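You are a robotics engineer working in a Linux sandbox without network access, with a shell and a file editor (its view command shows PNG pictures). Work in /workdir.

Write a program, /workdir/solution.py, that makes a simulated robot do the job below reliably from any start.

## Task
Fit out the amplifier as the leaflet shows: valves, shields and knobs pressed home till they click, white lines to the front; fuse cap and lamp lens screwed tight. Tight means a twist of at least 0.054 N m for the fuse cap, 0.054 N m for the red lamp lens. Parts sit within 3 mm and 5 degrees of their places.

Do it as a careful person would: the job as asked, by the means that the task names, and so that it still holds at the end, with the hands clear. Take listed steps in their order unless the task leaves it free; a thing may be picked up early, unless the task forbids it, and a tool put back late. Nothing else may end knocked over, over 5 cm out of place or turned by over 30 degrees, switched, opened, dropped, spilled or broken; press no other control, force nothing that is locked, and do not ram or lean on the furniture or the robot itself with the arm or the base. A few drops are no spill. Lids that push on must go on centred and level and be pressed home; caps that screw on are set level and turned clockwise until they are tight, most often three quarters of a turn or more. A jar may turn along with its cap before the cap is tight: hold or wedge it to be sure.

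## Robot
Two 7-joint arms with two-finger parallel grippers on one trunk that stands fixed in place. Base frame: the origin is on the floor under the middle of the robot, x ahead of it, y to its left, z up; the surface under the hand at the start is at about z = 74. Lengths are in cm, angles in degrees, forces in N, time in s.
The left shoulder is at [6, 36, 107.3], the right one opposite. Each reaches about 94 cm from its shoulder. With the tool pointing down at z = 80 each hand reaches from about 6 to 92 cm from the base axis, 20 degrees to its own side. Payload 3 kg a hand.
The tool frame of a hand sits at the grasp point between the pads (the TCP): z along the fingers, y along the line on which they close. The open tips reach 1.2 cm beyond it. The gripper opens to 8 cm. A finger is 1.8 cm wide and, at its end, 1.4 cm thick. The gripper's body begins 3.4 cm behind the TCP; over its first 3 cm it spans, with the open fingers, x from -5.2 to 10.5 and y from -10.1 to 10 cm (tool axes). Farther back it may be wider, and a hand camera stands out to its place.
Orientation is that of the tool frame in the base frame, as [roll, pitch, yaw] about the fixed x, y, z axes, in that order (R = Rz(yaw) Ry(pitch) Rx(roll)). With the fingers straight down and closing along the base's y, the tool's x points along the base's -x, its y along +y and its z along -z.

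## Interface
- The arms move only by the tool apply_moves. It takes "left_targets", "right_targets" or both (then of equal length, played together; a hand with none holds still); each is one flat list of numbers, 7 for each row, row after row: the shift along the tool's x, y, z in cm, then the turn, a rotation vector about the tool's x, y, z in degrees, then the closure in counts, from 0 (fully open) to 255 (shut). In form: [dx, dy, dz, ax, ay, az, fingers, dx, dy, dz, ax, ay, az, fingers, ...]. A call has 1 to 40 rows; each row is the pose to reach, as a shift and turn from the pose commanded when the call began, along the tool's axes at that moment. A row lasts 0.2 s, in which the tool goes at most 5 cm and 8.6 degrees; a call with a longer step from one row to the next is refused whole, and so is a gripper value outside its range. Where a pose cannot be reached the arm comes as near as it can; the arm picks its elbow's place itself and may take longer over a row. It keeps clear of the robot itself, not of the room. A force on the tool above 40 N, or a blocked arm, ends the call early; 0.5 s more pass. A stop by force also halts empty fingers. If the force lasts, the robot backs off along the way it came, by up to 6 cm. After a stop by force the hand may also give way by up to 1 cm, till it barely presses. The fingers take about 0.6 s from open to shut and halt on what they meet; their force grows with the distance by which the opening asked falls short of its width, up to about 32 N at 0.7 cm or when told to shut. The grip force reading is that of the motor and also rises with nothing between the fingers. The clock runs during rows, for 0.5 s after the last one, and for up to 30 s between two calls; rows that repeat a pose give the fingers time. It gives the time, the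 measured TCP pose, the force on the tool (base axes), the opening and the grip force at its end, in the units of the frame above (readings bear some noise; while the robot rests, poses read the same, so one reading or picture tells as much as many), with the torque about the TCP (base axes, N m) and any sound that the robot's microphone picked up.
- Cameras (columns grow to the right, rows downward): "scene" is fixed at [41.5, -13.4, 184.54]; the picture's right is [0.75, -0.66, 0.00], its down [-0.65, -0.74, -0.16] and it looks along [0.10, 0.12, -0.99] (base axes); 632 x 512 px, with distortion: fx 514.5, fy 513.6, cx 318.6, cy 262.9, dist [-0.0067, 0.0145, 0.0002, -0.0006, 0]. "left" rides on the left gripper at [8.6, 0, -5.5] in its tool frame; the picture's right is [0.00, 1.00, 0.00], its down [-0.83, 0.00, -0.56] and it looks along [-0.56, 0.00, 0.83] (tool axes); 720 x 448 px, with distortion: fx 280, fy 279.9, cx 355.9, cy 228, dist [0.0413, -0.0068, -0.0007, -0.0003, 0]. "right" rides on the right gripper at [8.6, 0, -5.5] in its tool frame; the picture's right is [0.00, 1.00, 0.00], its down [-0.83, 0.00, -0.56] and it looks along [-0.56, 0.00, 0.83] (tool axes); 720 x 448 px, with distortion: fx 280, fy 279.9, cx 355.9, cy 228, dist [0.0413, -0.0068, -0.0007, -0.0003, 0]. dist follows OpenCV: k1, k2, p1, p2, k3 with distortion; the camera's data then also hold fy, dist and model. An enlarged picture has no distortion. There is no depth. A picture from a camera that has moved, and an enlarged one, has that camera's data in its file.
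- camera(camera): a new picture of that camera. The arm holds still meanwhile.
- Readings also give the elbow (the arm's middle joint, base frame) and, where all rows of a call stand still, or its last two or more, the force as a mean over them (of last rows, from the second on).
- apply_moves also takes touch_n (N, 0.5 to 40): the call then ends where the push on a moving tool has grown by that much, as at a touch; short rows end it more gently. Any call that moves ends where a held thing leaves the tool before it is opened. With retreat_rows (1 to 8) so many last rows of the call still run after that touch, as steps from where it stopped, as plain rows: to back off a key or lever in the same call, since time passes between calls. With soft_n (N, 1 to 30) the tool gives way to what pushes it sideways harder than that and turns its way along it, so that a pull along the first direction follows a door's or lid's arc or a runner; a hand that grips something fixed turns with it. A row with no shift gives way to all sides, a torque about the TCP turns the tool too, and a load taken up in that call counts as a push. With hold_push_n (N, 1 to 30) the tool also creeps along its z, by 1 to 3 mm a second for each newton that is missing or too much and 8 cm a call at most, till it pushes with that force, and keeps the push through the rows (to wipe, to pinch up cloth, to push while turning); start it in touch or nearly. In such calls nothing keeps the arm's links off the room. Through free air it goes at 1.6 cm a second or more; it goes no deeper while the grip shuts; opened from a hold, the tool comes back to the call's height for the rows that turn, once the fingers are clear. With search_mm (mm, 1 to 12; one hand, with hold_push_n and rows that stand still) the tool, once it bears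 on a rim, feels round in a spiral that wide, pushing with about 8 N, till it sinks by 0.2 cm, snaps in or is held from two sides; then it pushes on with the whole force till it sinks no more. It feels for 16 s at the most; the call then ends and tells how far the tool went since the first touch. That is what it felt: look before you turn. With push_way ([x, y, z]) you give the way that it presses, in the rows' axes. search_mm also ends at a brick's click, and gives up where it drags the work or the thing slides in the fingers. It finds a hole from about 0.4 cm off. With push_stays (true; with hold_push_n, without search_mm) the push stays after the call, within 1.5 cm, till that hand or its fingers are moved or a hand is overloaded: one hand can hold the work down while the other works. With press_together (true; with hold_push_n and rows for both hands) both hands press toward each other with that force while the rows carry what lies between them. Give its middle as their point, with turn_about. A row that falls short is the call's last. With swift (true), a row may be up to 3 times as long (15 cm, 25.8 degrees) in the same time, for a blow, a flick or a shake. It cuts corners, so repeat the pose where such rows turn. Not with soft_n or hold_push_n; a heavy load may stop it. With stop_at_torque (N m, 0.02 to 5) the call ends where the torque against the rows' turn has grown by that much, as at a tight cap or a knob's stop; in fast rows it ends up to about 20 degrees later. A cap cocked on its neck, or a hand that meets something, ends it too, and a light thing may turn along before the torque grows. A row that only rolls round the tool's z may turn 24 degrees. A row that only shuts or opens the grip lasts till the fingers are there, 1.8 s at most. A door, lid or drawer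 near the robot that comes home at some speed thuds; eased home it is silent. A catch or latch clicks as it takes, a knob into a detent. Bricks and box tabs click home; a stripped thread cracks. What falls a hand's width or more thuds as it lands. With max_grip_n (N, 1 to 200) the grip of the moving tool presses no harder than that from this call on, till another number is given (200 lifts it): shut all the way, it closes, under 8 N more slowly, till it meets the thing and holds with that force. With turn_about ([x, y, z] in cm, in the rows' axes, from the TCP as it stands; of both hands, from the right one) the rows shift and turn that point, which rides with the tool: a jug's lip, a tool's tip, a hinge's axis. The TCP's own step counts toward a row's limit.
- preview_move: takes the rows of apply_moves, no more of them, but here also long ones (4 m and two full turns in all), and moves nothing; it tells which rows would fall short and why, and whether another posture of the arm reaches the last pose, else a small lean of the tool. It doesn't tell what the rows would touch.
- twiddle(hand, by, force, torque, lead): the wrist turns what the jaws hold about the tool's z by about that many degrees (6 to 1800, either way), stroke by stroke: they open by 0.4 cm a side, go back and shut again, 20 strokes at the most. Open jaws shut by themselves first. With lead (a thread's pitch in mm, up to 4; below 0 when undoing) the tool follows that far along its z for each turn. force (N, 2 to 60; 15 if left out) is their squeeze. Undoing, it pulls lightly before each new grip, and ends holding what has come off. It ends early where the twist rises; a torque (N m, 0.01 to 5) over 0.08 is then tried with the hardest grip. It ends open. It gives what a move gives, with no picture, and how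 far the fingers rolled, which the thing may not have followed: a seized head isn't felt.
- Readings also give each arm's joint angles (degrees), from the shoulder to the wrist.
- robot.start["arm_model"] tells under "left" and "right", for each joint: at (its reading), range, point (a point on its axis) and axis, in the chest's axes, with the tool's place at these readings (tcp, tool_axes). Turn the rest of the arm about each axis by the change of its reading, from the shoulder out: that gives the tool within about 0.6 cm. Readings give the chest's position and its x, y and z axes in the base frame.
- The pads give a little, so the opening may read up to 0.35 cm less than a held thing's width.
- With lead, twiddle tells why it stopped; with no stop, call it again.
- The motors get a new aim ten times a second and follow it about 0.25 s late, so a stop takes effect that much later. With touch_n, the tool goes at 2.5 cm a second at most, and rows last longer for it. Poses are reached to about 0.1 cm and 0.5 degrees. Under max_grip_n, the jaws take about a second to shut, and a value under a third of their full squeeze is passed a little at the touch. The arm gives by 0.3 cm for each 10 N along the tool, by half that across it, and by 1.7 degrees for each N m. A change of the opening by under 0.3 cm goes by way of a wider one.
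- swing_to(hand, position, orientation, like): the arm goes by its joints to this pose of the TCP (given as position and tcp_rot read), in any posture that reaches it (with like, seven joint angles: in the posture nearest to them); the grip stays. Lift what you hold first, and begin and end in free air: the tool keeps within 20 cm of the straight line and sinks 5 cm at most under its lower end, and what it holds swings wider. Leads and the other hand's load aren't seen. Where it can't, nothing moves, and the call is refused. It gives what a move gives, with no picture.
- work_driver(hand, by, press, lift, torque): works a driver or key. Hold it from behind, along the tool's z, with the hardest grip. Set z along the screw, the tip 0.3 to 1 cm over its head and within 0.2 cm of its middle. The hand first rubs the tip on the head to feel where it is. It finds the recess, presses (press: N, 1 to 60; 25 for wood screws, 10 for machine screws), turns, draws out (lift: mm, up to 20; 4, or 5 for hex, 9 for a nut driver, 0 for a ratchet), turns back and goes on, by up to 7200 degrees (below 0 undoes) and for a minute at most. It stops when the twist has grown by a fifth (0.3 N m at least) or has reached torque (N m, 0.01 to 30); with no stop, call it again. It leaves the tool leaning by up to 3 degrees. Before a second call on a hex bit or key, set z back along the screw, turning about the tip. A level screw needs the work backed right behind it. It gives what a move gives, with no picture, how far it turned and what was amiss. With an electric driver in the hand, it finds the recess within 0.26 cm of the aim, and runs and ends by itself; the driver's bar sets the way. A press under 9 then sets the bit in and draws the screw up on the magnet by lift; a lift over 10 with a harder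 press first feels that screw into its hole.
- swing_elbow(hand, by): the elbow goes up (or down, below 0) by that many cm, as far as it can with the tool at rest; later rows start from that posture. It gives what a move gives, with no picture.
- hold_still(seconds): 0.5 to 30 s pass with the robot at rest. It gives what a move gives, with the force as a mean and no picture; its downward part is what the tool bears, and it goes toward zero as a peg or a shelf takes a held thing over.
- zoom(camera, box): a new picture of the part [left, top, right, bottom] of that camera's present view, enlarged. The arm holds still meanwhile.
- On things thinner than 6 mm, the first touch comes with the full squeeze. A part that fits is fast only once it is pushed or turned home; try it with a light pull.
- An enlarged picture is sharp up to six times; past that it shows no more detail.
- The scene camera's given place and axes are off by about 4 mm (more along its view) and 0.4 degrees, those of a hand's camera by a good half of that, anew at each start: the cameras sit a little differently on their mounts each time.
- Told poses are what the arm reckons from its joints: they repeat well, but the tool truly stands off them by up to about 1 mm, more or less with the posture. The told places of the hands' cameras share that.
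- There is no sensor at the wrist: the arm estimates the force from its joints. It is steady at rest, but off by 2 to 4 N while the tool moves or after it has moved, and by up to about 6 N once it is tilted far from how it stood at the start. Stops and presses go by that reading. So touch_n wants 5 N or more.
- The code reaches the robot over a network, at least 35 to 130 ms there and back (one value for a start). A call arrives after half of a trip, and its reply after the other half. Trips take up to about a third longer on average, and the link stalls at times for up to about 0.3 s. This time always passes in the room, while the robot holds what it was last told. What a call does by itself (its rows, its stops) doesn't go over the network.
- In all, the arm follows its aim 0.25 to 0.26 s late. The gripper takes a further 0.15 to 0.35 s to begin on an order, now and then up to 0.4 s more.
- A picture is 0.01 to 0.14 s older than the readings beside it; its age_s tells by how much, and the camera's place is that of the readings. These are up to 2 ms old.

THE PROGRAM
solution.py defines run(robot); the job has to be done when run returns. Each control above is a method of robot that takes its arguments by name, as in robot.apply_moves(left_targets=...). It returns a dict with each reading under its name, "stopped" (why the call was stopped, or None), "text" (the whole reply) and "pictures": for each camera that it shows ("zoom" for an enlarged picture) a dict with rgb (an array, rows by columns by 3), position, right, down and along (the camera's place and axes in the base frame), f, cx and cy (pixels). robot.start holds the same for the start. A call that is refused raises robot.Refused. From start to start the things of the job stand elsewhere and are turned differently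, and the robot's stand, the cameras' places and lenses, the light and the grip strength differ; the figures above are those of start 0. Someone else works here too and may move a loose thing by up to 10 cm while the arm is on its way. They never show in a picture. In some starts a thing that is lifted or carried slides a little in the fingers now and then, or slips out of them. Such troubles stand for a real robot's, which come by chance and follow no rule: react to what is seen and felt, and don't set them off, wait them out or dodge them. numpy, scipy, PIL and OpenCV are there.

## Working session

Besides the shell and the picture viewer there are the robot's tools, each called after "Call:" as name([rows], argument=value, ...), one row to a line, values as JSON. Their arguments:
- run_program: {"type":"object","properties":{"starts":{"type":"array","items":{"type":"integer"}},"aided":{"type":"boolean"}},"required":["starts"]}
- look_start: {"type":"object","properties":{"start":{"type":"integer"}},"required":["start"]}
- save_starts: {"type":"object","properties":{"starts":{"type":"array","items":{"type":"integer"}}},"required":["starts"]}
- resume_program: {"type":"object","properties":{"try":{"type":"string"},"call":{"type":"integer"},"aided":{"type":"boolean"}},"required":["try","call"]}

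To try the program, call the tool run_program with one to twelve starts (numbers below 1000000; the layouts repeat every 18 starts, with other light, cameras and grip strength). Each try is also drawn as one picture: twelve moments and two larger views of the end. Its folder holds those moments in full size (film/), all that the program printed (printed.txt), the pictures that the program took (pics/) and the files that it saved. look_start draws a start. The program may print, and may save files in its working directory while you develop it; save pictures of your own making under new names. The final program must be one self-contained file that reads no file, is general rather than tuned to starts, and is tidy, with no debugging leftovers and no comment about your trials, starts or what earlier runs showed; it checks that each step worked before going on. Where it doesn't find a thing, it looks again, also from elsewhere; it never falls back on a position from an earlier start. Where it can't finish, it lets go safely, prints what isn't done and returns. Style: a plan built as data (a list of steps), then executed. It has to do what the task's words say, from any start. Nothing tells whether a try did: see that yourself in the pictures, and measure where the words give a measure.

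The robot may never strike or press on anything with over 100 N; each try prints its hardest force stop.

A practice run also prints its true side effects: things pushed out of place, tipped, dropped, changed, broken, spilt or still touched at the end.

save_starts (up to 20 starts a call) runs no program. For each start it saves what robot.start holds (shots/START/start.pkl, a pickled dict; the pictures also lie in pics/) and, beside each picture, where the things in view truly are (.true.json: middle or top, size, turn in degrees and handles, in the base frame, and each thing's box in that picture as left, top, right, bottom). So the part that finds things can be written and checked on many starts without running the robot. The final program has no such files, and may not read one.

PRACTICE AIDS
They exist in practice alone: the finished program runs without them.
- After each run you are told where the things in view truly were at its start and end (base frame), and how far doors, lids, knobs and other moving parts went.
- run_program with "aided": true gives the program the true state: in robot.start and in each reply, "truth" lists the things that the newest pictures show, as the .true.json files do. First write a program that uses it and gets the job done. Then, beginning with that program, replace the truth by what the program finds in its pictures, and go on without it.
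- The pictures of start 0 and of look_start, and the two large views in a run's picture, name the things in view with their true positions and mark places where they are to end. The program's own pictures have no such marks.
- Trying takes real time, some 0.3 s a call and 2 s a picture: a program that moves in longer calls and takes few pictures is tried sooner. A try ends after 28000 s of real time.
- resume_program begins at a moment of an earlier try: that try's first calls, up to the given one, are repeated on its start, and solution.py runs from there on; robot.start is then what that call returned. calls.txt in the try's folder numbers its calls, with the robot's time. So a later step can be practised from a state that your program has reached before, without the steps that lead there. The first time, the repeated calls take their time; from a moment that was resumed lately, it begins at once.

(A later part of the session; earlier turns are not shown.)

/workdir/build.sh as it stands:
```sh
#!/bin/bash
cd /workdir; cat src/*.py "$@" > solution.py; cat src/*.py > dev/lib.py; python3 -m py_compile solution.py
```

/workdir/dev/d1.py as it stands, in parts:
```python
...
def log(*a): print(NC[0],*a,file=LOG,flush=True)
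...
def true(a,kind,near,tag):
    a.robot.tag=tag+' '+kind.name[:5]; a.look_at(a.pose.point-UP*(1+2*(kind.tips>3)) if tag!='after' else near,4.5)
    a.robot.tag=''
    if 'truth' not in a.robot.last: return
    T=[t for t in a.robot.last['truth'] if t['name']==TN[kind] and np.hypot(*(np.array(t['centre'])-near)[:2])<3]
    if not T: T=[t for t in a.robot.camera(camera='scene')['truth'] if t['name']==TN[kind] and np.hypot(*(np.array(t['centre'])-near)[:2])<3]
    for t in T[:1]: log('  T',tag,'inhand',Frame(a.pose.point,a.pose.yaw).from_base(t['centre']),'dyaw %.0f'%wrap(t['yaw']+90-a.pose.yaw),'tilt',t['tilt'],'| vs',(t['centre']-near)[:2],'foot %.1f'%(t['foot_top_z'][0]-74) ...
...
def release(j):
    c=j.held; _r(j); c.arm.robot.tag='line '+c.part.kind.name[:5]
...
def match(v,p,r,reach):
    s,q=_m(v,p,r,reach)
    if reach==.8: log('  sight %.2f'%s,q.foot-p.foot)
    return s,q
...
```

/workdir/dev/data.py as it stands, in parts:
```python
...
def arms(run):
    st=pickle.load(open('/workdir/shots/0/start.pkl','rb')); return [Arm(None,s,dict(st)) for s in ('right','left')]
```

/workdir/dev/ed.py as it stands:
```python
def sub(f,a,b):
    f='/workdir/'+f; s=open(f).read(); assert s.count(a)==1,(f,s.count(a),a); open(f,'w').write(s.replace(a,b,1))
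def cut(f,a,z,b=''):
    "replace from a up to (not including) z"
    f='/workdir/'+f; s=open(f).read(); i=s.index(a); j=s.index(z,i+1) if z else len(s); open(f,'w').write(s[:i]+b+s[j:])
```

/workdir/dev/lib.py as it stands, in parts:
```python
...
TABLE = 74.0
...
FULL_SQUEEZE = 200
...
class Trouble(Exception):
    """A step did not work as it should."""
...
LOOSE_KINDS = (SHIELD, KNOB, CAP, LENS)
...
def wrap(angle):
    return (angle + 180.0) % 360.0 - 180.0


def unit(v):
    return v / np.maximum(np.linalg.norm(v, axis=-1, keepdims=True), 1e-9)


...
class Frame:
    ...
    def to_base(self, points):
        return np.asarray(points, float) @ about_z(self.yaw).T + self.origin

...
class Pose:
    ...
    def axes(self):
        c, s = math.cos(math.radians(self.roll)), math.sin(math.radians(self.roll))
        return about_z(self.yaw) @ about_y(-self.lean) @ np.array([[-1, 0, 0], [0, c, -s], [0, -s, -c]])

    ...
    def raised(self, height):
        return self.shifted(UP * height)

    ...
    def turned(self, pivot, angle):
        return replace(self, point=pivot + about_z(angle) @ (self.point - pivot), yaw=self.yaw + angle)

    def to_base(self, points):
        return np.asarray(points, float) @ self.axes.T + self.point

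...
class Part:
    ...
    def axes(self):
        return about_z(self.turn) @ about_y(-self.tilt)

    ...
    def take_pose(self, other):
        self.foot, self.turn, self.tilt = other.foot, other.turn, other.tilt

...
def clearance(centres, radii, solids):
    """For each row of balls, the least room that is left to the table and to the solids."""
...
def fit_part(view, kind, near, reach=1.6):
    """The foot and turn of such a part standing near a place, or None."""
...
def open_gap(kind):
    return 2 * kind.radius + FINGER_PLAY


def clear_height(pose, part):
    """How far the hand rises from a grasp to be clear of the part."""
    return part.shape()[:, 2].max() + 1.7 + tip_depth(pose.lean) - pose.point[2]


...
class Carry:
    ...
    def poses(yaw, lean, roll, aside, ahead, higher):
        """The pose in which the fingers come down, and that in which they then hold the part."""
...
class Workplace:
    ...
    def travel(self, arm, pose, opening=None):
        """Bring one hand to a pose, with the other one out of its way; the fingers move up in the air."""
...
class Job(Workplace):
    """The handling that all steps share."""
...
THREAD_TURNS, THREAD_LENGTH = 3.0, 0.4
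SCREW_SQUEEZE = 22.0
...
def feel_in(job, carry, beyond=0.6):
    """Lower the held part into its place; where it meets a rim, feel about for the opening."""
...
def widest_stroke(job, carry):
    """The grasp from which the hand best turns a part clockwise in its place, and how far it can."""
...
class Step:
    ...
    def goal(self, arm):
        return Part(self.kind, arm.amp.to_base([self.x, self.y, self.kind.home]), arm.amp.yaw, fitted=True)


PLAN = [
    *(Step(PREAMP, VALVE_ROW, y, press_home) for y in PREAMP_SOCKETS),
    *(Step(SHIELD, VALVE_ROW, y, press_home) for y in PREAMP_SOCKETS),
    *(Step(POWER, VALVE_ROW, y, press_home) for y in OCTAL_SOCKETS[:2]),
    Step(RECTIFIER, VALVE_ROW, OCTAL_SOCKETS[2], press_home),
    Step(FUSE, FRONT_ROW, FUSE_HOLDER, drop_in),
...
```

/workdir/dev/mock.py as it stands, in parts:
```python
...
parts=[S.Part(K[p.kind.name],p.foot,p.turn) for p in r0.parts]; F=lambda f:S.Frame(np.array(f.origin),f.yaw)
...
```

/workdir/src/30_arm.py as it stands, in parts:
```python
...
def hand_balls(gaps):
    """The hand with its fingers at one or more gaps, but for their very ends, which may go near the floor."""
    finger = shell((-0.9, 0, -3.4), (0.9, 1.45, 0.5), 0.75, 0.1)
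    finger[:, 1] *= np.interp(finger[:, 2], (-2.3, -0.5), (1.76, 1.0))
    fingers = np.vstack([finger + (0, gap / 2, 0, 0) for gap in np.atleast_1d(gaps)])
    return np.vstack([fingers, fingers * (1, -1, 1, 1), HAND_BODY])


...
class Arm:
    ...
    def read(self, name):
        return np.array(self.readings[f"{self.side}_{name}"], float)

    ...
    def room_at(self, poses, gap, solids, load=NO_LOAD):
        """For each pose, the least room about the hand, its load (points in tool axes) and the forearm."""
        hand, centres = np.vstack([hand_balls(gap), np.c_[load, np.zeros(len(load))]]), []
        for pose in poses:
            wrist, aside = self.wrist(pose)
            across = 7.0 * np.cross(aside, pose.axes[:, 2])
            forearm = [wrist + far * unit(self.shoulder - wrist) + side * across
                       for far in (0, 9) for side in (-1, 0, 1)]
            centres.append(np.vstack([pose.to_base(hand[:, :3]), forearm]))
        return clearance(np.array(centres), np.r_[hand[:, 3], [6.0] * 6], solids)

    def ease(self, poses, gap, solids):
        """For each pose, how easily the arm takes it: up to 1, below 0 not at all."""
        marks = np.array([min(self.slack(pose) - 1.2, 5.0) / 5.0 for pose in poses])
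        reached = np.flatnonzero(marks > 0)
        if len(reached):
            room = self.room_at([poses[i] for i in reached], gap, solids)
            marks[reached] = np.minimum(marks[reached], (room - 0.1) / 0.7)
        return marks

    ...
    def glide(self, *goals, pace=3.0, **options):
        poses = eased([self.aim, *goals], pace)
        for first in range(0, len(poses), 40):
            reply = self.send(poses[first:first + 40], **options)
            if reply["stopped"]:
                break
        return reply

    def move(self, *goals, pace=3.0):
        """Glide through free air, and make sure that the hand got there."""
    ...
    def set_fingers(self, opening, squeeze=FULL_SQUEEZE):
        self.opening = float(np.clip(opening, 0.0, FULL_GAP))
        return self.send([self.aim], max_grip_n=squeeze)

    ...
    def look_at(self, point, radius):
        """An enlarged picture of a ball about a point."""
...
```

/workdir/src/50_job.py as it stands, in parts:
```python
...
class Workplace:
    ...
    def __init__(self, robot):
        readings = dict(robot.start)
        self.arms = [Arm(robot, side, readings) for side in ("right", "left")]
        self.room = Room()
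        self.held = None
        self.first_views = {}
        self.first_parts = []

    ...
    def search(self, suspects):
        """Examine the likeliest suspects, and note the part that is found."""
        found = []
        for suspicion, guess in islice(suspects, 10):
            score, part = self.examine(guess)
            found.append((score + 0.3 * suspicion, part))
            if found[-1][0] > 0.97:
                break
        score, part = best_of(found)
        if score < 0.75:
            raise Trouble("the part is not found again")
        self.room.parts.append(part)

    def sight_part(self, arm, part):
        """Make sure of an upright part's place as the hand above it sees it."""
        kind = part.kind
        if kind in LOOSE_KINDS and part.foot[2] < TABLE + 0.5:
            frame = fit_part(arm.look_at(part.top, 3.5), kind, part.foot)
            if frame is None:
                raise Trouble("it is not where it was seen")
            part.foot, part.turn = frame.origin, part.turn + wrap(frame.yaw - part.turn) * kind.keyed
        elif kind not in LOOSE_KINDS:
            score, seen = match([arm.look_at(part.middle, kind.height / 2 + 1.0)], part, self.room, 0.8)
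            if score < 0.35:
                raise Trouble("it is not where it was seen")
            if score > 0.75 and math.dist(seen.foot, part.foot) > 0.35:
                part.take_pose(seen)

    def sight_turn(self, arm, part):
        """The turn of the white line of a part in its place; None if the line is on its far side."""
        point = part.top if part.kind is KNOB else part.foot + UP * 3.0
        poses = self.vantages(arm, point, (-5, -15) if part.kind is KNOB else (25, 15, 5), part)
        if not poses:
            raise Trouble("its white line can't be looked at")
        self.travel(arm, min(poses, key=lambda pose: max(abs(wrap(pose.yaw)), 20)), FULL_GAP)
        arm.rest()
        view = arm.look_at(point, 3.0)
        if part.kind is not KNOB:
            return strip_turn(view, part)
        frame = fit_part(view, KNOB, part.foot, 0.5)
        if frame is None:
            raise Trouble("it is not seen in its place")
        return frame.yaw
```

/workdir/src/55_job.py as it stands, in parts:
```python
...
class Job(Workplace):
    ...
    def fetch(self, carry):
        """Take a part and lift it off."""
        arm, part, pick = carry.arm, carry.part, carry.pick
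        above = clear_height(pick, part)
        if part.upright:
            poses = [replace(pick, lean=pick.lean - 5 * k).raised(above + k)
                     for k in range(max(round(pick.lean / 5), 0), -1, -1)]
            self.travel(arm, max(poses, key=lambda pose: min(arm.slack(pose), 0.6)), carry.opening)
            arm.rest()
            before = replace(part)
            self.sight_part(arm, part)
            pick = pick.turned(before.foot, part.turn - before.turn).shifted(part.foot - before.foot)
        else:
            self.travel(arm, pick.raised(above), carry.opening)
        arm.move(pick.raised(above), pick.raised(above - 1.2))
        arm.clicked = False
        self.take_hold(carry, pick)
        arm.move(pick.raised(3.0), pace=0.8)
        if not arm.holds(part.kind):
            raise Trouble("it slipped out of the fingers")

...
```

```bash
cd /workdir && cat dev/mock.py dev/x13.py dev/w1.py dev/ed.py dev/lg.sh; ls runs | tail -30; free -m
```

```text
# kinematic smoke test of solution.py: mock.py LAYOUT [drop probability] [seed]
import sys,os,pickle,numpy as np,types
os.environ.setdefault('OMP_NUM_THREADS','1')
from scipy.spatial.transform import Rotation as Ro
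n=int(sys.argv[1]); PD=float((sys.argv+[0])[2]); rng=np.random.default_rng(int(sys.argv[-1]) if len(sys.argv)>3 else n); os.makedirs(f'/tmp/mock{n}',exist_ok=True); os.chdir(f'/tmp/mock{n}')
sys.path[:0]=['/workdir','/workdir/dev']
import solution as S, world
r0=world.mkroom(n); K={k.name:k for k in vars(S).values() if isinstance(k,S.Kind)}
parts=[S.Part(K[p.kind.name],p.foot,p.turn) for p in r0.parts]; F=lambda f:S.Frame(np.array(f.origin),f.yaw)
TR=S.Room(F(r0.amp),F(r0.rack),F(r0.leaflet),F(r0.wall),parts)
def setpose(p,foot,A):
    z=A[:,2]; p.foot=foot; p.tilt=np.degrees(np.arccos(np.clip(z[2],-1,1))); p.turn=S.bearing(A[:,1])-90 if min(p.tilt,180-p.tilt)<2 else S.bearing(-z)
def fall(p):
    for _ in range(300):
        tilt=rng.choice([0,90,90,180]) if p.kind in S.LOOSE_KINDS else 90
        q=p.moved(np.r_[rng.normal(size=2)*4,0],rng.uniform(0,360),tilt-p.tilt); q=q.resting(TR.floor(q.middle))
        pts=q.to_base(np.linspace([0,0,.3],[0,0,q.kind.height-.3],8))
        if min(s.distance(pts).min() for s in TR.solids(p))>(q.kind.radius-.02 if q.lying else .28) and (q.lying or min(s.distance(q.middle+[0,0,.5]) for s in TR.solids(p))>q.kind.radius): p.take_pose(q); break
    print('   [mock drop',p.kind.name,TR.amp.from_base(p.middle).round(1),round(p.turn),p.tilt,']')
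class Bot:
    class Refused(Exception): pass
    def __init__(s):
        s.start=pickle.load(open(f'/workdir/shots/{n}/start.pkl','rb')); s.r=dict(s.start); s.held={}; s.r['text']=''; s.shut={}
        s.start['truth']=[{'name':'valve shield','centre':next(p for p in parts if p.kind is S.SHIELD).foot}]
        s.P={h:np.array(s.r[h+'_position']) for h in('left','right')}; s.R={h:Ro.from_euler('xyz',s.r[h+'_tcp_rot'],degrees=True) for h in s.P}
    def apply_moves(s,left_targets=None,right_targets=None,**k):
        h='left' if left_targets else 'right'; T=np.reshape(left_targets or right_targets,(-1,7)); assert len(T)<=40; s.r['text']=''; s.r['stopped']=None
        D=np.vstack([np.zeros(7),T]); assert np.linalg.norm(np.diff(D[:,:3],axis=0),axis=1).max()<=5
        Q=Ro.from_rotvec(D[:,3:6],degrees=True); assert np.degrees((Q[:-1].inv()*Q[1:]).magnitude()).max()<=8.6
        s.r[h+'_joint angles']=LK[h].follow(s.r[h+'_joint angles'],[types.SimpleNamespace(point=s.P[h]+s.R[h].apply(t[:3]),axes=(s.R[h]*q).as_matrix()) for t,q in zip(T,Q[1:])]); watch(h,s.r[h+'_joint angles']); s.r[h+'_joint angles']=s.r[h+'_joint angles'][-1]
        s.P[h]=s.P[h]+s.R[h].apply(T[-1,:3]); s.R[h]=s.R[h]*Q[-1]; gap=8*(1-T[-1,6]/255); P=s.P[h].copy(); f=0; e=s.R[h].as_euler('xyz',degrees=True); M=s.R[h].as_matrix()
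        if gap>0.01:
            s.shut[h]=False
            if h in s.held:
                p=s.held.pop(h)[0]
                if p.shape()[:,2].min()>TR.floor(p.middle)+3: fall(p)
                elif TR.floor(p.middle)<75: p.take_pose(p.moved(0,0,90*round(p.tilt/90)-p.tilt).resting(74))
        elif not s.shut.get(h):
            s.shut[h]=True; d=lambda p:np.linalg.norm(p.to_base(np.linspace([0,0,0],[0,0,p.kind.height],9))-P,axis=1).min()-p.kind.radius
            p=min(parts,key=d)
            if d(p)<2.5: p.foot=p.foot-M[:,1]*((p.middle-P)@M[:,1]); s.held[h]=(p,(p.foot-P)@M,M.T@p.axes)
        if h in s.held:
            p,o,A=s.held[h]; gap=p.kind.height if abs(A[1,2])>.8 else 2*p.kind.radius; setpose(p,P+M@o,M@A)
            on=any(np.hypot(*(TR.amp.from_base(p.foot)[:2]-(t.x,t.y)))<.8 for t in S.PLAN if t.kind is p.kind) and p.tilt<8
            floor=74+p.kind.home+.4*(p.kind in(S.CAP,S.LENS))-.5*(p.kind is S.FUSE) if on else 74; low=p.foot[2] if on else p.shape()[:,2].min()
            if low<floor:
                f=22*(floor-low); P[2]+=floor-low; p.foot=p.foot+[0,0,floor-low]
                if on and p.kind not in(S.CAP,S.LENS,S.FUSE): s.r['text']='heard: snap'
            if len(T)>12 and np.linalg.norm(T[-1,:3])>8 and rng.random()<PD:
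                u=rng.choice([0,1,rng.random()]); s.P[h]=P=P-u*(P-s.r[h+'_position']); P[2]=max(P[2],92); s.P[h]=P.copy(); setpose(p,P+M@o,M@A); fall(p); del s.held[h]; gap=0; s.r['stopped']='slip'
        s.r.update({h+'_position':P,h+'_tcp_rot':e,h+'_finger_gap':gap,h+'_ft_force':[0,0,f],h+'_ft_torque':[0,0,.2*(gap<1.9)]}); s.r['clock']+=.6+.2*len(T); return dict(s.r)
    def hold_still(s,seconds): s.r['text']=''; s.r['clock']+=seconds; return dict(s.r)
    def swing_to(s,hand,like,**k): s.r[hand+'_joint angles']=like; ST['swings']+=1; return dict(s.r)
    def camera(s,camera): return {'pictures':s.start['pictures']}
    def zoom(s,camera,box): return {'pictures':{'zoom':s.start['pictures'][camera]}}
def fake(name,f,times=1):
    real=getattr(S,name); cnt=[0]
    def g(*a,**k):
        cnt[0]+=1
        if cnt[0]<=times and 'FAST' not in os.environ:
            try: real(*a,**k)
            except S.Trouble: pass
        return f(*a,**k)
    setattr(S,name,g)
def near(k,pt,d,ok=lambda p:True): return min((p for p in parts if p.kind is k and np.hypot(*(p.middle-pt)[:2])<d and ok(p)),key=lambda p:np.linalg.norm(p.middle-pt),default=None)
fake('spot_amplifier',lambda *a:TR.amp); fake('calibrate',lambda *a:(TR.amp,np.zeros(6))); fake('spot_leaflet',lambda *a:TR.leaflet); fake('spot_wall',lambda *a:TR.wall)
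fake('locate_rack',lambda *a:TR.rack); fake('spot_clutter',lambda *a:[]); fake('refit_amplifier',lambda *a:TR.amp)
fake('spot_parts',lambda v,k,s:[(1,p.foot) for p in parts if p.kind is k and p.foot[2]<75 and p.tilt<5 and all(q.distance(p.foot)>.4 for q in s)])
fake('fit_part',lambda v,k,pt,*a:(p:=near(k,pt,1.6,lambda p:p.tilt<5)) and S.Frame(p.foot,S.wrap(p.turn)))
fake('line_turn',lambda v,top:(S.wrap(min(parts,key=lambda p:np.linalg.norm(p.top-top)).turn),3))
fake('strip_turn',lambda v,q:(p:=near(q.kind,q.foot,1)) and (S.wrap(p.turn) if abs(S.wrap(p.turn-v.hand.yaw))<60 else None))
fake('find_part',lambda v,g,r:(1.0,S.replace(p,tilt=round(p.tilt))) if (p:=near(g.kind,g.middle,3,r.admits)) else (.3,g))
fake('match',lambda v,g,r,reach:(1.0,S.replace(g,foot=p.foot)) if (p:=near(g.kind,g.middle,reach,lambda p:abs(p.tilt-g.tilt)<9)) else (.2,g),300)
fake('spot_changes',lambda b,a,k,r,e:[(.8,p.middle) for p in parts if not p.among(r.parts,1)])
b=Bot(); LK={h:S.Linkage(b.start['arm_model'][h],b.start['chest position']) for h in('left','right')}; ST=dict(swings=0,wall=99,over={})
def watch(h,Q):
    if h=='left': ST['wall']=round(min(ST['wall'],*[float(TR.wall.origin[1]-LK[h].lay_out(q)[0][3][1]) for q in Q]),1)
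    o=np.maximum(Q-LK[h].high,LK[h].low-Q).max(0)
    if o.max()>0: k=h[0]+str(o.argmax()+1); ST['over'][k]=max(ST['over'].get(k,0),round(o.max())); hasattr(S,'log') and S.log('OVER',k,o.max())
S.run(b); import resource; print(n,'clock %.0f'%b.r['clock'],ST,'MB',resource.getrusage(0).ru_maxrss//1024)
# injected drops on some layouts
SUB={2:[0,1,2],4:[3,4,12,13],5:[6,7,8],7:[9,10,11],9:[0,9,12,11],10:[1,8,5,10]}
INJ={'n':0}; RNG=np.random.default_rng(0)
_tr=Job.travel
def travel(j,a,pose,opening=None):
    c=j.held
    if c and INJ['n']>0 and c.goal.fitted:
        INJ['n']-=1; k=c.part.kind
        way=[a.aim]+a.route(pose,a.gap,j.room.solids(c.part,0),c.place.from_base(c.goal.shape(0.3)[::3])); u=RNG.uniform(.03,.25) if RNG.random()<.5 else RNG.uniform(.25,.95)
        g=way[2].toward(way[3],u); g=replace(g,lean=g.lean-RNG.uniform(0,12)).raised(1)
        a.move(way[1],way[2],g); a.set_fingers(open_gap(k)+.4); a.rest(2); a.move(a.aim.raised(3)); a.set_fingers(0); log('  DROP',g.point)
        raise Trouble('dropped')
    _tr(j,a,pose,opening)
Job.travel=travel
_co=Job.carry_out
def carry_out(j,s):
    INJ['n']=int(INJ['on'])
    try: _co(j,s)
    except Trouble as t: print('GAVE UP',t); j.free_hands()
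Job.carry_out=carry_out
_run0=_run
def _run(robot):
    global RNG
    n=layout(robot); INJ['on']=n in SUB; RNG=np.random.default_rng(n); LIMIT[0]=1500
    if n in SUB:
        W=[s.kind for s in PLAN]; PLAN[:]=[PLAN[i] for i in SUB[n]]; sv=Job.survey; Job.survey=lambda j,w:sv(j,W); LIMIT[0]=1100
    _run0(robot)

SH={0: [[82.2, -23.1], [72.0, -21.9], [74.5, -28.1]], 1: [[79.1, -25.8], [71.0, -23.6], [87.2, -32.2]], 2: [[72.5, -18.7], [78.6, -24.0], [83.7, -32.4]], 3: [[84.8, -16.8], [81.7, -26.9], [85.5, -32.6]], 4: [[75.3, -27.0], [73.1, -42.2], [80.6, -40.0]], 5: [[77.9, -21.0], [71.9, -24.9], [79.7, -31.5]], 6: [[84.6, -26.4], [70.2, -33.5], [85.4, -31.8]], 7: [[74.9, -25.0], [80.7, -20.0], [72.0, -30.1]], 8: [[79.2, -15.0], [88.7, -20.2], [79.1, -30.8]], 9: [[77.6, -11.8], [77.6, -17.6], [78.1, -29.8]], 10: [[77.9, -19.3], [75.3, -28.9], [82.3, -29.5]], 11: [[87.3, -18.3], [89.9, -25.8], [73.2, -36.8]], 12: [[69.7, -18.3], [88.6, -19.5], [88.7, -26.2]], 13: [[71.4, -30.0], [81.2, -31.6], [78.1, -37.4]], 14: [[75.7, -22.0], [65.7, -35.8], [72.1, -32.2]], 15: [[86.2, -29.4], [84.3, -36.9], [77.9, -30.8]], 16: [[81.3, -13.4], [82.7, -25.3], [75.0, -38.0]], 17: [[80.7, -25.8], [71.4, -33.3], [69.1, -39.0]]}
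def layout(robot):
    T=[t for t in robot.start['truth'] if t['name']=='valve shield']
    return min(SH,key=lambda n:sum(min(np.hypot(*(np.array(s)-t['centre'][:2])) for s in SH[n]) for t in T))
def sub(f,a,b):
    f='/workdir/'+f; s=open(f).read(); assert s.count(a)==1,(f,s.count(a),a); open(f,'w').write(s.replace(a,b,1))
def cut(f,a,z,b=''):
    "replace from a up to (not including) z"
    f='/workdir/'+f; s=open(f).read(); i=s.index(a); j=s.index(z,i+1) if z else len(s); open(f,'w').write(s[:i]+b+s[j:])
#!/bin/bash
# lg.sh RUN_START from to [width]: log lines by call number
awk -v a=$2 -v b=$3 '$1+0>=a && $1+0<=b' /workdir/runs/${1/_/_start}/log.txt | sed -E 's/np.float64\((-?[0-9]+\.[0-9]{0,2})[0-9]*\)/\1/g; s/Frame\(origin=array//g; s/([0-9]\.[0-9]{2})[0-9]+/\1/g; s/ +/ /g; s/; the commanded pose is now the measured one//' | cut -c1-${4:-190}
022_start4
022_start5
022_start6
022_start7
022_start8
022_start9
023_start1
023_start12
023_start13
023_start14
023_start16
023_start17
023_start2
023_start3
023_start4
023_start7
023_start8
024_start20
024_start22
024_start23
024_start25
024_start26
024_start27
024_start28
024_start29
024_start30
024_start31
024_start32
024_start36
025_start8
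               total        used        free      shared  buff/cache   available
Mem:            3984         323        3471          13         421        3661
Swap:              0           0           0
```

```bash
cd /workdir && grep -n "FETCH" runs/024_start26/log.txt | cut -c1-150 | tail -12; dev/lg.sh 024_26 640 1150 150 | head -70; cat runs/024_start26/calls.txt | sed -n '700,712p' | cut -c1-250
```

```text
75:522 FETCH fuse left m2.2 [62.75 34.94 74.3 ] turn -1 yaw 34>-165 lean -5 roll 0 open 1.5 tilt 0>0 -> [59.14 -5.21 80.3 ] t=978
81:578 FETCH fuse cap right m1.8 [ 87.8  -27.05  74.  ] turn 0 yaw 5>60 lean 30 roll 0 open 2.7 tilt 0>0 -> [59.17 -5.23 81.2 ] t=1072
88:714 FETCH lamp lens right m1.3 [ 83.9  -14.75  74.  ] turn 0 yaw 20>5 lean 30 roll 0 open 2.6 tilt 0>0 -> [59.15 -0.53 80.  ] t=1377
95:940 FETCH knob right m1.9 [ 49.85 -12.65  74.  ] turn -165 yaw 195>0 lean 0 roll 0 open 3.0 tilt 0>0 -> [44.01  5.95 74.  ] t=1790
98:968 FETCH knob left m2.3 [44.01  5.95 74.  ] turn 0 yaw -45>-45 lean 0 roll 0 open 3.0 tilt 0>0 -> [59.07 22.99 79.9 ] t=1856
119:1098 FETCH knob right m1.8 [ 79.1 -23.3  74. ] turn -155 yaw 190>0 lean -5 roll 0 open 3.0 tilt 0>0 -> [44.01  5.95 74.  ] t=2046
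122:1128 FETCH knob left m2.1 [44.01  5.95 74.  ] turn 15 yaw -165>-180 lean 0 roll 0 open 3.0 tilt 0>0 -> [59.08 18.29 79.9 ] t=2118
130:1179 FETCH knob right m2.0 [ 57.5 -25.1  74. ] turn 20 yaw 190>170 lean 0 roll 0 open 3.0 tilt 0>0 -> [59.09 13.57 79.9 ] t=2212
138:1230 FETCH knob right m2.2 [ 69.35 -12.5   74.  ] turn 10 yaw 80>-65 lean 10 roll 0 open 3.0 tilt 0>0 -> [ 44.09 -26.05  74.  ] t=2301
141:1256 FETCH knob right m2.0 [ 44.09 -26.05  74.  ] turn -135 yaw 55>190 lean 0 roll 0 open 3.0 tilt 0>0 -> [59.11  8.87 79.9 ] t=2356
148:1304 FETCH knob right m2.3 [ 60.05 -14.3   74.  ] turn -12 yaw 53>0 lean 0 roll 0 open 3.0 tilt 0>0 -> [ 44.09 -26.05  74.  ] t=2436
151:1328 FETCH knob right m1.9 [ 44.09 -26.05  74.  ] turn -65 yaw -65>0 lean 15 roll 0 open 3.0 tilt 0>0 -> [59.13  4.17 79.9 ] t=2480
700 twist -0.02 sd 0.01 1.76 21.3
713 twist -0.09 sd 0.03 2.73 0.0
714 FETCH lamp lens right m1.3 [ 83.9 -14.75 74. ] turn 0 yaw 20>5 lean 30 roll 0 open 2.6 tilt 0>0 -> [59.15 -0.53 80. ] t=1377
729 gap 1.64 25.0 [10. 60. 6. 79. -6. 11. -3.]
739 joints [ 63. 35. -30. 123. -17. 0. 54.]
755 push False 0.38[0 1 4] 0.38[-1 2 8] end 0.38
761 STRAIGHT right [ 62. -53. -49. 154. -40. 72. 41.] [-26. -42. 33. 156. 24. 63. -12.] 4s
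926 twist 0.01 sd 0.02 1.68 19.5
939 twist -0.05 sd 0.02 2.57 0.1
940 FETCH knob right m1.9 [ 49.85 -12.65 74. ] turn -165 yaw 195>0 lean 0 roll 0 open 3.0 tilt 0>0 -> [44.01 5.95 74. ] t=1790
956 gap 1.95 25.1 [ -26. 38. 48. 132. -57. 33. -145.]
966 push False 0.01[-2 -2 8] end 0.01
968 FETCH knob left m2.3 [44.01 5.95 74. ] turn 0 yaw -45>-45 lean 0 roll 0 open 3.0 tilt 0>0 -> [59.07 22.99 79.9 ] t=1856
985 gap 1.95 24.7 [ 35. 23. 3. 139. -4. 18. -1.]
995 joints [ 18. 23. -4. 128. 3. 29. -33.]
996 T hover inhand [-0.09 0.04 -0.61] dyaw 42 tilt 0 | vs [-0.07 0.01] foot 7.6 turn -3
1009 ! ['heard: snap']
1011 push True 0.35[4 -2 -0] 0.06[3 -3 2]* -0.01[2 0 6] -0.01[1 0 9] end -0.01
1018 TURN -3.00 True [([59.1, 23.0, 80.7], -3, 0)]
1030 ! ['heard: pop']
1037 ! ['heard: snap']
1039 push True 0.01[-0 1 6]* 0.01[-2 2 9] 0.01[-4 3 13] end 0.01
1041 ! ['heard: pop']
1047 TURN -0.75 False [([59.1, 23.0, 80.7], -1, 0)]
1065 ! ['heard: snap']
1067 push True -0.03[-1 1 5]* -0.03[-2 2 6] -0.04[-3 2 10] end -0.04
1069 ! ['heard: pop']
1075 TURN 0.49 False [([59.1, 23.0, 80.7], 0, 0)]
1081 ! ['heard: snap']
1082 ! ['heard: pop']
1088 ! ['heard: snap']
1090 push True 0.02[1 1 5]* 0.02[0 1 7] 0.02[-2 2 12] end 0.02
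1098 TURN -3.69e-15 True [([59.1, 23.0, 80.7], 0, 0)]
1098 FETCH knob right m1.8 [ 79.1 -23.3 74. ] turn -155 yaw 190>0 lean -5 roll 0 open 3.0 tilt 0>0 -> [44.01 5.95 74. ] t=2046
1115 gap 1.99 24.6 [ 2. 54. 10. 80. -13. 41. -166.]
1126 push False -0.09[-2 2 5] end -0.09
1128 FETCH knob left m2.1 [44.01 5.95 74. ] turn 15 yaw -165>-180 lean 0 roll 0 open 3.0 tilt 0>0 -> [59.08 18.29 79.9 ] t=2118
1130 STRAIGHT right [ 32. -38. -23. 156. -16. 60. 22.] [-26. -42. 33. 156. 24. 63. -12.] 3s
1145 gap 1.91 24.9 [ 49. 23. -9. 139. 11. 18. -135.]
700 1355.5 s hold_still
701 1357.2 s apply_moves
702 1358.5 s hold_still
703 1359.8 s hold_still
704 1361.2 s hold_still
705 1362.5 s hold_still
706 1363.8 s hold_still
707 1365.1 s hold_still
708 1366.4 s hold_still
709 1367.8 s hold_still
710 1369.1 s hold_still
711 1370.4 s hold_still
712 1371.7 s hold_still
```

```bash
cd /workdir && cat > dev/x14.py <<'EOF'
# twist experiment: valves pretended; stop_at_torque statistics
def stroke(arm,goal,thr,tag):
    y0=arm.aim.yaw; o=[]
    for k in range(3):
        r=arm.glide(goal,stop_at_torque=thr)
        o.append('%s@%.0f tq%s'%('STOP' if r['stopped'] else 'ok',arm.pose.yaw-y0,arm.read('ft_torque')))
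        if not r['stopped']: break
        thr*=1.6
    else: arm.glide(goal)
    log('  S',tag,*o,'gap',arm.gap,'f',arm.force)
def screw_x(job,carry):
    arm, kind, axis = carry.arm, carry.part.kind, carry.goal.foot
    feel_in(job, carry)
    arm.glide(arm.aim.turned(axis, -carry.sweep))
    job.release()
    start, sweep = widest_stroke(job, carry); log('STROKE',start,sweep)
    above = start.raised(clear_height(start, carry.goal))
    job.travel(arm, above)
    for i,turns in enumerate(np.arange(carry.sweep, 360*3.3+8*sweep, sweep) / 360):
        thr=(.06,.1)[i%2]
        pose = start.raised(THREAD_LENGTH * max(1 - turns / THREAD_TURNS, 0.0))
        if i: stroke(arm,pose,thr,'back %.2f'%thr)
        else: arm.move(pose,pace=.8)
        sq=SCREW_SQUEEZE if turns<3.3+4*sweep/360 else FULL_SQUEEZE
        arm.set_fingers(0.0, sq)
        stroke(arm,pose.turned(axis, -sweep).raised(-0.05),thr,'TURN %.2f thr %.2f sq %.0f'%(turns,thr,arm.read('grip_force')))
        arm.set_fingers(open_gap(kind))
        if i%3==0: true(arm,kind,axis,'after')
    arm.move(above, pace=1.2)
screw_tight=screw_x
_run0=_run
def _run(robot):
    W=[s.kind for s in PLAN]; A=PLAN[:9]; PLAN[:]=[PLAN[9]]+[replace(PLAN[i],fasten=screw_x) for i in (10,11)]; sv=Job.survey; LIMIT[0]=800
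    def survey(j,w):
        sv(j,W); j.room.parts+=[s.goal(j.arms[0]) for s in A]
    Job.survey=survey
    _run0(robot)
EOF
./build.sh dev/d1.py dev/x14.py && export OMP_NUM_THREADS=1 OPENBLAS_NUM_THREADS=1 && FAST=1 timeout 200 python3 dev/mock.py 5 && grep -E "STROKE|FETCH" /tmp/mock5/log.txt | cut -c1-200; tail -3 /tmp/mock5/log.txt
```

```text
All parts are fitted.
5 clock 731 {'swings': 2, 'wall': 25.5, 'over': {}} MB 311
73 FETCH fuse left m2.2 [54.66 28.2  74.3 ] turn 30 yaw 50>45 lean 0 roll 0 open 1.5 tilt 0>0 -> [ 59.1 -10.2  80.3] t=113
111 FETCH fuse cap right m1.6 [ 71.3 -15.8  74. ] turn 0 yaw 115>40 lean 25 roll 0 open 2.7 tilt 0>0 -> [ 59.1 -10.2  81.2] t=173
143 STROKE Pose(point=array([ 59.1 , -10.2 ,  82.99]), yaw=np.float64(60.0), lean=np.float64(15.0), roll=0.0) 85.0
241 FETCH lamp lens right m1.3 [ 73.2 -32.2  74. ] turn 0 yaw 30>5 lean 30 roll 0 open 2.6 tilt 0>0 -> [59.1 -5.5 80. ] t=438
271 STROKE Pose(point=array([59.1 , -5.5 , 81.74]), yaw=np.float64(185.0), lean=np.float64(-30.0), roll=0.0) 35.0
455   SWING r [  99.   38.  -64.  127.   55.   16. -188.] [ 24.  -4.   0. 131.   0.  53. -91.] 5s strain 0.0
456 PRINT All parts are fitted.
456 MEM 311 CPU 11
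```

```bash
cd /workdir && for f in runs/024_*/log.txt; do grep -H -B1 -A3 -E "sight (0\.[0-8]|-)" $f | sed -E 's/runs.024_start//; s/.log.txt//; s/ +/ /g' | cut -c1-170; done | head -70; cat runs/024_*/printed.txt | grep Trouble | sort | uniq -c | sort -rn | cut -c1-180
```

```text
27-157 FETCH preamp valve left m2.2 [67.71 37.98 75.1 ] turn -29 yaw -124>-95 lean -10 roll 0 open 3.0 tilt 0>0 -> [65.42 23.04 79.68] t=320
27:161 sight 0.64 [0.83 0.75 0. ]
27-168 gap 2.05 35.5 [ -15. 33. 14. 115. -32. 31. -100.]
27-178 joints [ -1. 30. 15. 112. -26. 44. -63.]
27-179 T hover inhand [-0.58 -0.03 -0.83] dyaw 98 tilt 16 | vs [0.08 0.56] foot 7.7 turn 3
29-513 FETCH fuse left m1.8 [53.39 32.19 74.3 ] turn -31 yaw -31>40 lean 0 roll 0 open 1.5 tilt 0>0 -> [ 59.1 -15.14 80.28] t=998
29:516 sight 0.89 [0.05 0.05 0. ]
29-528 gap 0.57 11.7 [ 6. 19. -1. 141. 1. 20. -27.]
29-535 joints [46. 48. -3. 78. 2. 54. 82.]
29-536 T hover inhand [-0.06 -0.04 -1.29] dyaw 0 tilt 0 | vs [-0. -0.06] foot 8.4 turn 40
      8 Trouble with the fuse cap: it is not where it was seen.
      7 Trouble with the fuse: the left hand was held up (stopped in row 5 (left hand): the arm was blocked (forearm on something outside); the commanded pose is now the measured o
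      6 Trouble with the power valve: none is seen.
      5 Trouble with the preamp valve: dropped.
      5 Trouble with the lamp lens: it is not where it was seen.
      4 Trouble with the shield: the left hand was held up (stopped in row 5 (left hand): the arm was blocked (forearm on something outside); the commanded pose is now the measured
      4 Trouble with the shield: the left hand was held up (stopped in row 4 (left hand): the arm was blocked; the commanded pose is now the measured one).
      4 Trouble with the shield: the left hand was held up (stopped in row 4 (left hand): the arm was blocked (forearm on something outside); the commanded pose is now the measured
      4 Trouble with the fuse: the left hand was held up (stopped in row 4 (left hand): the arm was blocked (forearm on something outside); the commanded pose is now the measured o
      3 Trouble with the fuse: none is seen.
      3 Trouble with the fuse cap: the left hand was held up (stopped in row 4 (left hand): the arm was blocked (forearm on something outside); the commanded pose is now the measur
      2 Trouble with the shield: dropped.
      2 Trouble with the preamp valve: the left hand was held up (stopped in row 5 (left hand): the arm was blocked (forearm on something outside); the commanded pose is now the me
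      2 Trouble with the preamp valve: the fingers did not close on it.
      2 Trouble with the fuse: dropped.
      2 Trouble with the fuse cap: the left hand was held up (stopped in row 5 (left hand): the arm was blocked (forearm on something outside); the commanded pose is now the measur
      1 Trouble with the shield: the left hand was held up (stopped in row 6 (left hand): the arm was blocked; the commanded pose is now the measured one).
      1 Trouble with the shield: the left hand was held up (stopped in row 5 (left hand): the arm was blocked; the commanded pose is now the measured one).
      1 Trouble with the shield: the left hand was held up (stopped in row 20 (left hand): the arm was blocked; the commanded pose is now the measured one).
      1 Trouble with the shield: the hand met something on its way down.
      1 Trouble with the shield: none is seen.
      1 Trouble with the shield: it is not where it was seen.
      1 Trouble with the rectifier: the left hand was held up (stopped in row 28 (left hand): the arm was blocked; the commanded pose is now the measured one).
      1 Trouble with the rectifier: dropped.
      1 Trouble with the preamp valve: the left hand was held up (stopped in row 19 (left hand): the arm was blocked (forearm on something outside); the commanded pose is now the m
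      1 Trouble with the power valve: the left hand was held up (stopped in row 5 (left hand): the arm was blocked; the commanded pose is now the measured one).
      1 Trouble with the power valve: dropped.
      1 Trouble with the lamp lens: dropped.
      1 Trouble with the knob: dropped.
      1 Trouble with the fuse: the left hand was held up (stopped in row 5 (left hand): the arm was blocked; the commanded pose is now the measured one).
      1 Trouble with the fuse: the left hand was held up (stopped in row 20 (left hand): the arm was blocked (forearm on something outside); the commanded pose is now the measured 
      1 Trouble with the fuse: the left hand was held up (stopped in row 17 (left hand): the arm was blocked (forearm on something outside); the commanded pose is now the measured 
      1 Trouble with the fuse cap: the fingers did not close on it.
      1 Trouble with the fuse cap: dropped.
```

```bash
cd /workdir && dev/lg.sh 024_27 179 330 170 | head -50; python3 - <<'EOF'
import sys; sys.path.insert(0,'dev')
from ed import *
cut('src/30_arm.py','''        hand, centres = np.vstack([hand_balls(gap)''','''    def ease(self''','''        def centres(pose):
            wrist, aside = self.wrist(pose)
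            across = 7.0 * np.cross(aside, pose.axes[:, 2])
            forearm = [wrist + far * unit(self.shoulder - wrist) + side * across
                       for far in (0, 9) for side in (-1, 0, 1)]
            return np.vstack([pose.to_base(hand[:, :3]), forearm])

        hand = np.vstack([hand_balls(gap), np.c_[load, np.zeros(len(load))]])
        batches = (np.array([centres(pose) for pose in poses[first:first + 200]]) for first in range(0, len(poses), 200))
        return np.concatenate([clearance(batch, np.r_[hand[:, 3], [6.0] * 6], solids) for batch in batches])

''')
cut('src/50_job.py','''    def sight_part(self''','''    def sight_turn(self''','''    def sight_part(self, arm, part):
        """Note an upright part's place as the hand above it sees it; tells whether it is seen there."""
        kind = part.kind
        if kind not in LOOSE_KINDS:
            score, seen = match([arm.look_at(part.middle, kind.height / 2 + 1.0)], part, self.room, 0.8)
            if score > 0.75 and math.dist(seen.foot, part.foot) > 0.35:
                part.take_pose(seen)
            return score > 0.35
        frame = fit_part(arm.look_at(part.top, 3.5), kind, part.foot)
        if frame and part.foot[2] < TABLE + 0.5:
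            part.foot, part.turn = frame.origin, part.turn + wrap(frame.yaw - part.turn) * kind.keyed
        return frame is not None

''')
sub('src/50_job.py','''        self.room.parts.append(part)

''','''        self.room.parts.append(part)
        self.just_found = part

''')
sub('src/50_job.py','''        self.held = None
        self.first_views''','''        self.held = None
        self.just_found = None
        self.first_views''')
sub('src/55_job.py','''        above = clear_height(pick, part)
        if part.upright:''','''        above, just_found, self.just_found = clear_height(pick, part), self.just_found, None
        if part.upright:''')
sub('src/55_job.py','''            self.sight_part(arm, part)
''','''            if not self.sight_part(arm, part) and part is not just_found:
                raise Trouble("it is not where it was seen")
''')
EOF
./build.sh dev/d1.py dev/x14.py && export OMP_NUM_THREADS=1 OPENBLAS_NUM_THREADS=1 && FAST=1 timeout 200 python3 dev/mock.py 0 && grep -E "STROKE|FETCH" /tmp/mock0/log.txt | cut -c1-200; tail -1 /tmp/mock0/log.txt
```

```text
179 T hover inhand [-0.58 -0.03 -0.83] dyaw 98 tilt 16 | vs [0.08 0.56] foot 7.7 turn 3
198 push False 0.27[-3 -1 4] 0.19[-3 1 8] 0.18[-5 0 11] 0.16[-4 1 13] 0.16[-4 2 15] 0.14[-6 2 19] end 0.14
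205 TURN None False []
210 PRINT Trouble with the preamp valve: the fingers did not close on it.
214 STRAIGHT left [-33. -45. 40. 156. 30. 65. -17.] [ 4. -35. 5. 157. 3. 58. 6.] 2s
234 STRAIGHT right [ 26. -37. -17. 157. -12. 59. 18.] [ 4. -35. 4. 157. 3. 58. 6.] 2s
253 AGAIN 64 [([66. , 9.02, 74.02]), yaw=0.24), ([66.01, 9.04, 73.98]), yaw=-0.04)] ([61.56, 41.33, 74. ]), yaw=-28.59)
265 EXAMINE 69 preamp[65.42 23.04 82.33] turn -0 tilt 0 => 0.07 preamp[63.17 23.49 80.97] turn 274 tilt 98 []
278 EXAMINE 74 preamp[65.42 23.04 82.33] turn -0 tilt 0 => 0.09 preamp[63.17 23.56 80.48] turn 271 tilt 102 []
291 EXAMINE 79 preamp[66.04 33.69 76.65] turn 0 tilt 0 => 0.77 preamp[65.74 33.84 75.11] turn 181 tilt 89 [([65.7, 33.9, 75.0], 2, 90)]
291 FETCH preamp valve left m2.2 [73.86 34.63 75.1 ] turn -29 yaw -89>-60 lean -10 roll 0 open 3.0 tilt 0>0 -> [65.42 23.04 79.68] t=679
295 sight 1.32 [ 0.08 -0.15 0. ]
306 gap 2.02 34.2 [ -9. 44. 14. 94. -27. 47. -68.]
309 joints [ 0. 31. 15. 108. -20. 50. -33.]
310 T hover inhand [ 0.02 -0.06 -1.03] dyaw 60 tilt 0 | vs [-0.02 -0.04] foot 7.7 turn 0
326 ! ['heard: snap']
328 push True 0.53[-2 1 4] 0.49[-3 2 6] 0.37[-4 3 8] 0.32[-4 2 10] 0.07[-4 1 8]* -0.01[-6 3 11] -0.01[-7 2 14] end -0.01
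All parts are fitted.
0 clock 854 {'swings': 3, 'wall': 20.4, 'over': {}} MB 240
72 FETCH fuse left m1.7 [56.86 22.49 74.3 ] turn 27 yaw 47>40 lean 0 roll 0 open 1.5 tilt 0>0 -> [ 59.1 -15.2  80.3] t=115
110 FETCH fuse cap right m1.5 [ 92.6 -26.7  74. ] turn 0 yaw 26>71 lean 35 roll -5 open 8.0 tilt 0>0 -> [ 44. -43.  74.] t=175
143 FETCH fuse cap right m2.1 [ 44. -43.  74.] turn 45 yaw 80>40 lean 15 roll 0 open 2.7 tilt 0>0 -> [ 59.1 -15.2  81.2] t=225
174 STROKE Pose(point=array([ 59.1 , -15.2 ,  82.99]), yaw=np.float64(60.00000000000001), lean=np.float64(15.0), roll=0.0) 85.0
272 FETCH shield right m2.1 [ 72.  -21.9  74. ] turn 0 yaw 80>0 lean 0 roll 0 open 3.8 tilt 0>0 -> [ 44. -43.  74.] t=478
292 FETCH shield right m2.2 [ 82.2 -23.1  74. ] turn 0 yaw 10>0 lean 10 roll 0 open 3.8 tilt 0>0 -> [ 63. -43.  74.] t=504
311 FETCH lamp lens right m1.8 [ 78.2 -12.   74. ] turn 0 yaw 15>-0 lean -8 roll -5 open 8.0 tilt 0>0 -> [ 44. -13.  74.] t=531
341 FETCH lamp lens right m1.3 [ 44. -13.  74.] turn -15 yaw -15>185 lean -30 roll 0 open 2.6 tilt 0>0 -> [ 59.1 -10.5  80. ] t=568
372 STROKE Pose(point=array([ 59.1 , -10.5 ,  81.74]), yaw=np.float64(185.00000000000003), lean=np.float64(-30.0), roll=0.0) 35.0
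555 MEM 240 CPU 88
```

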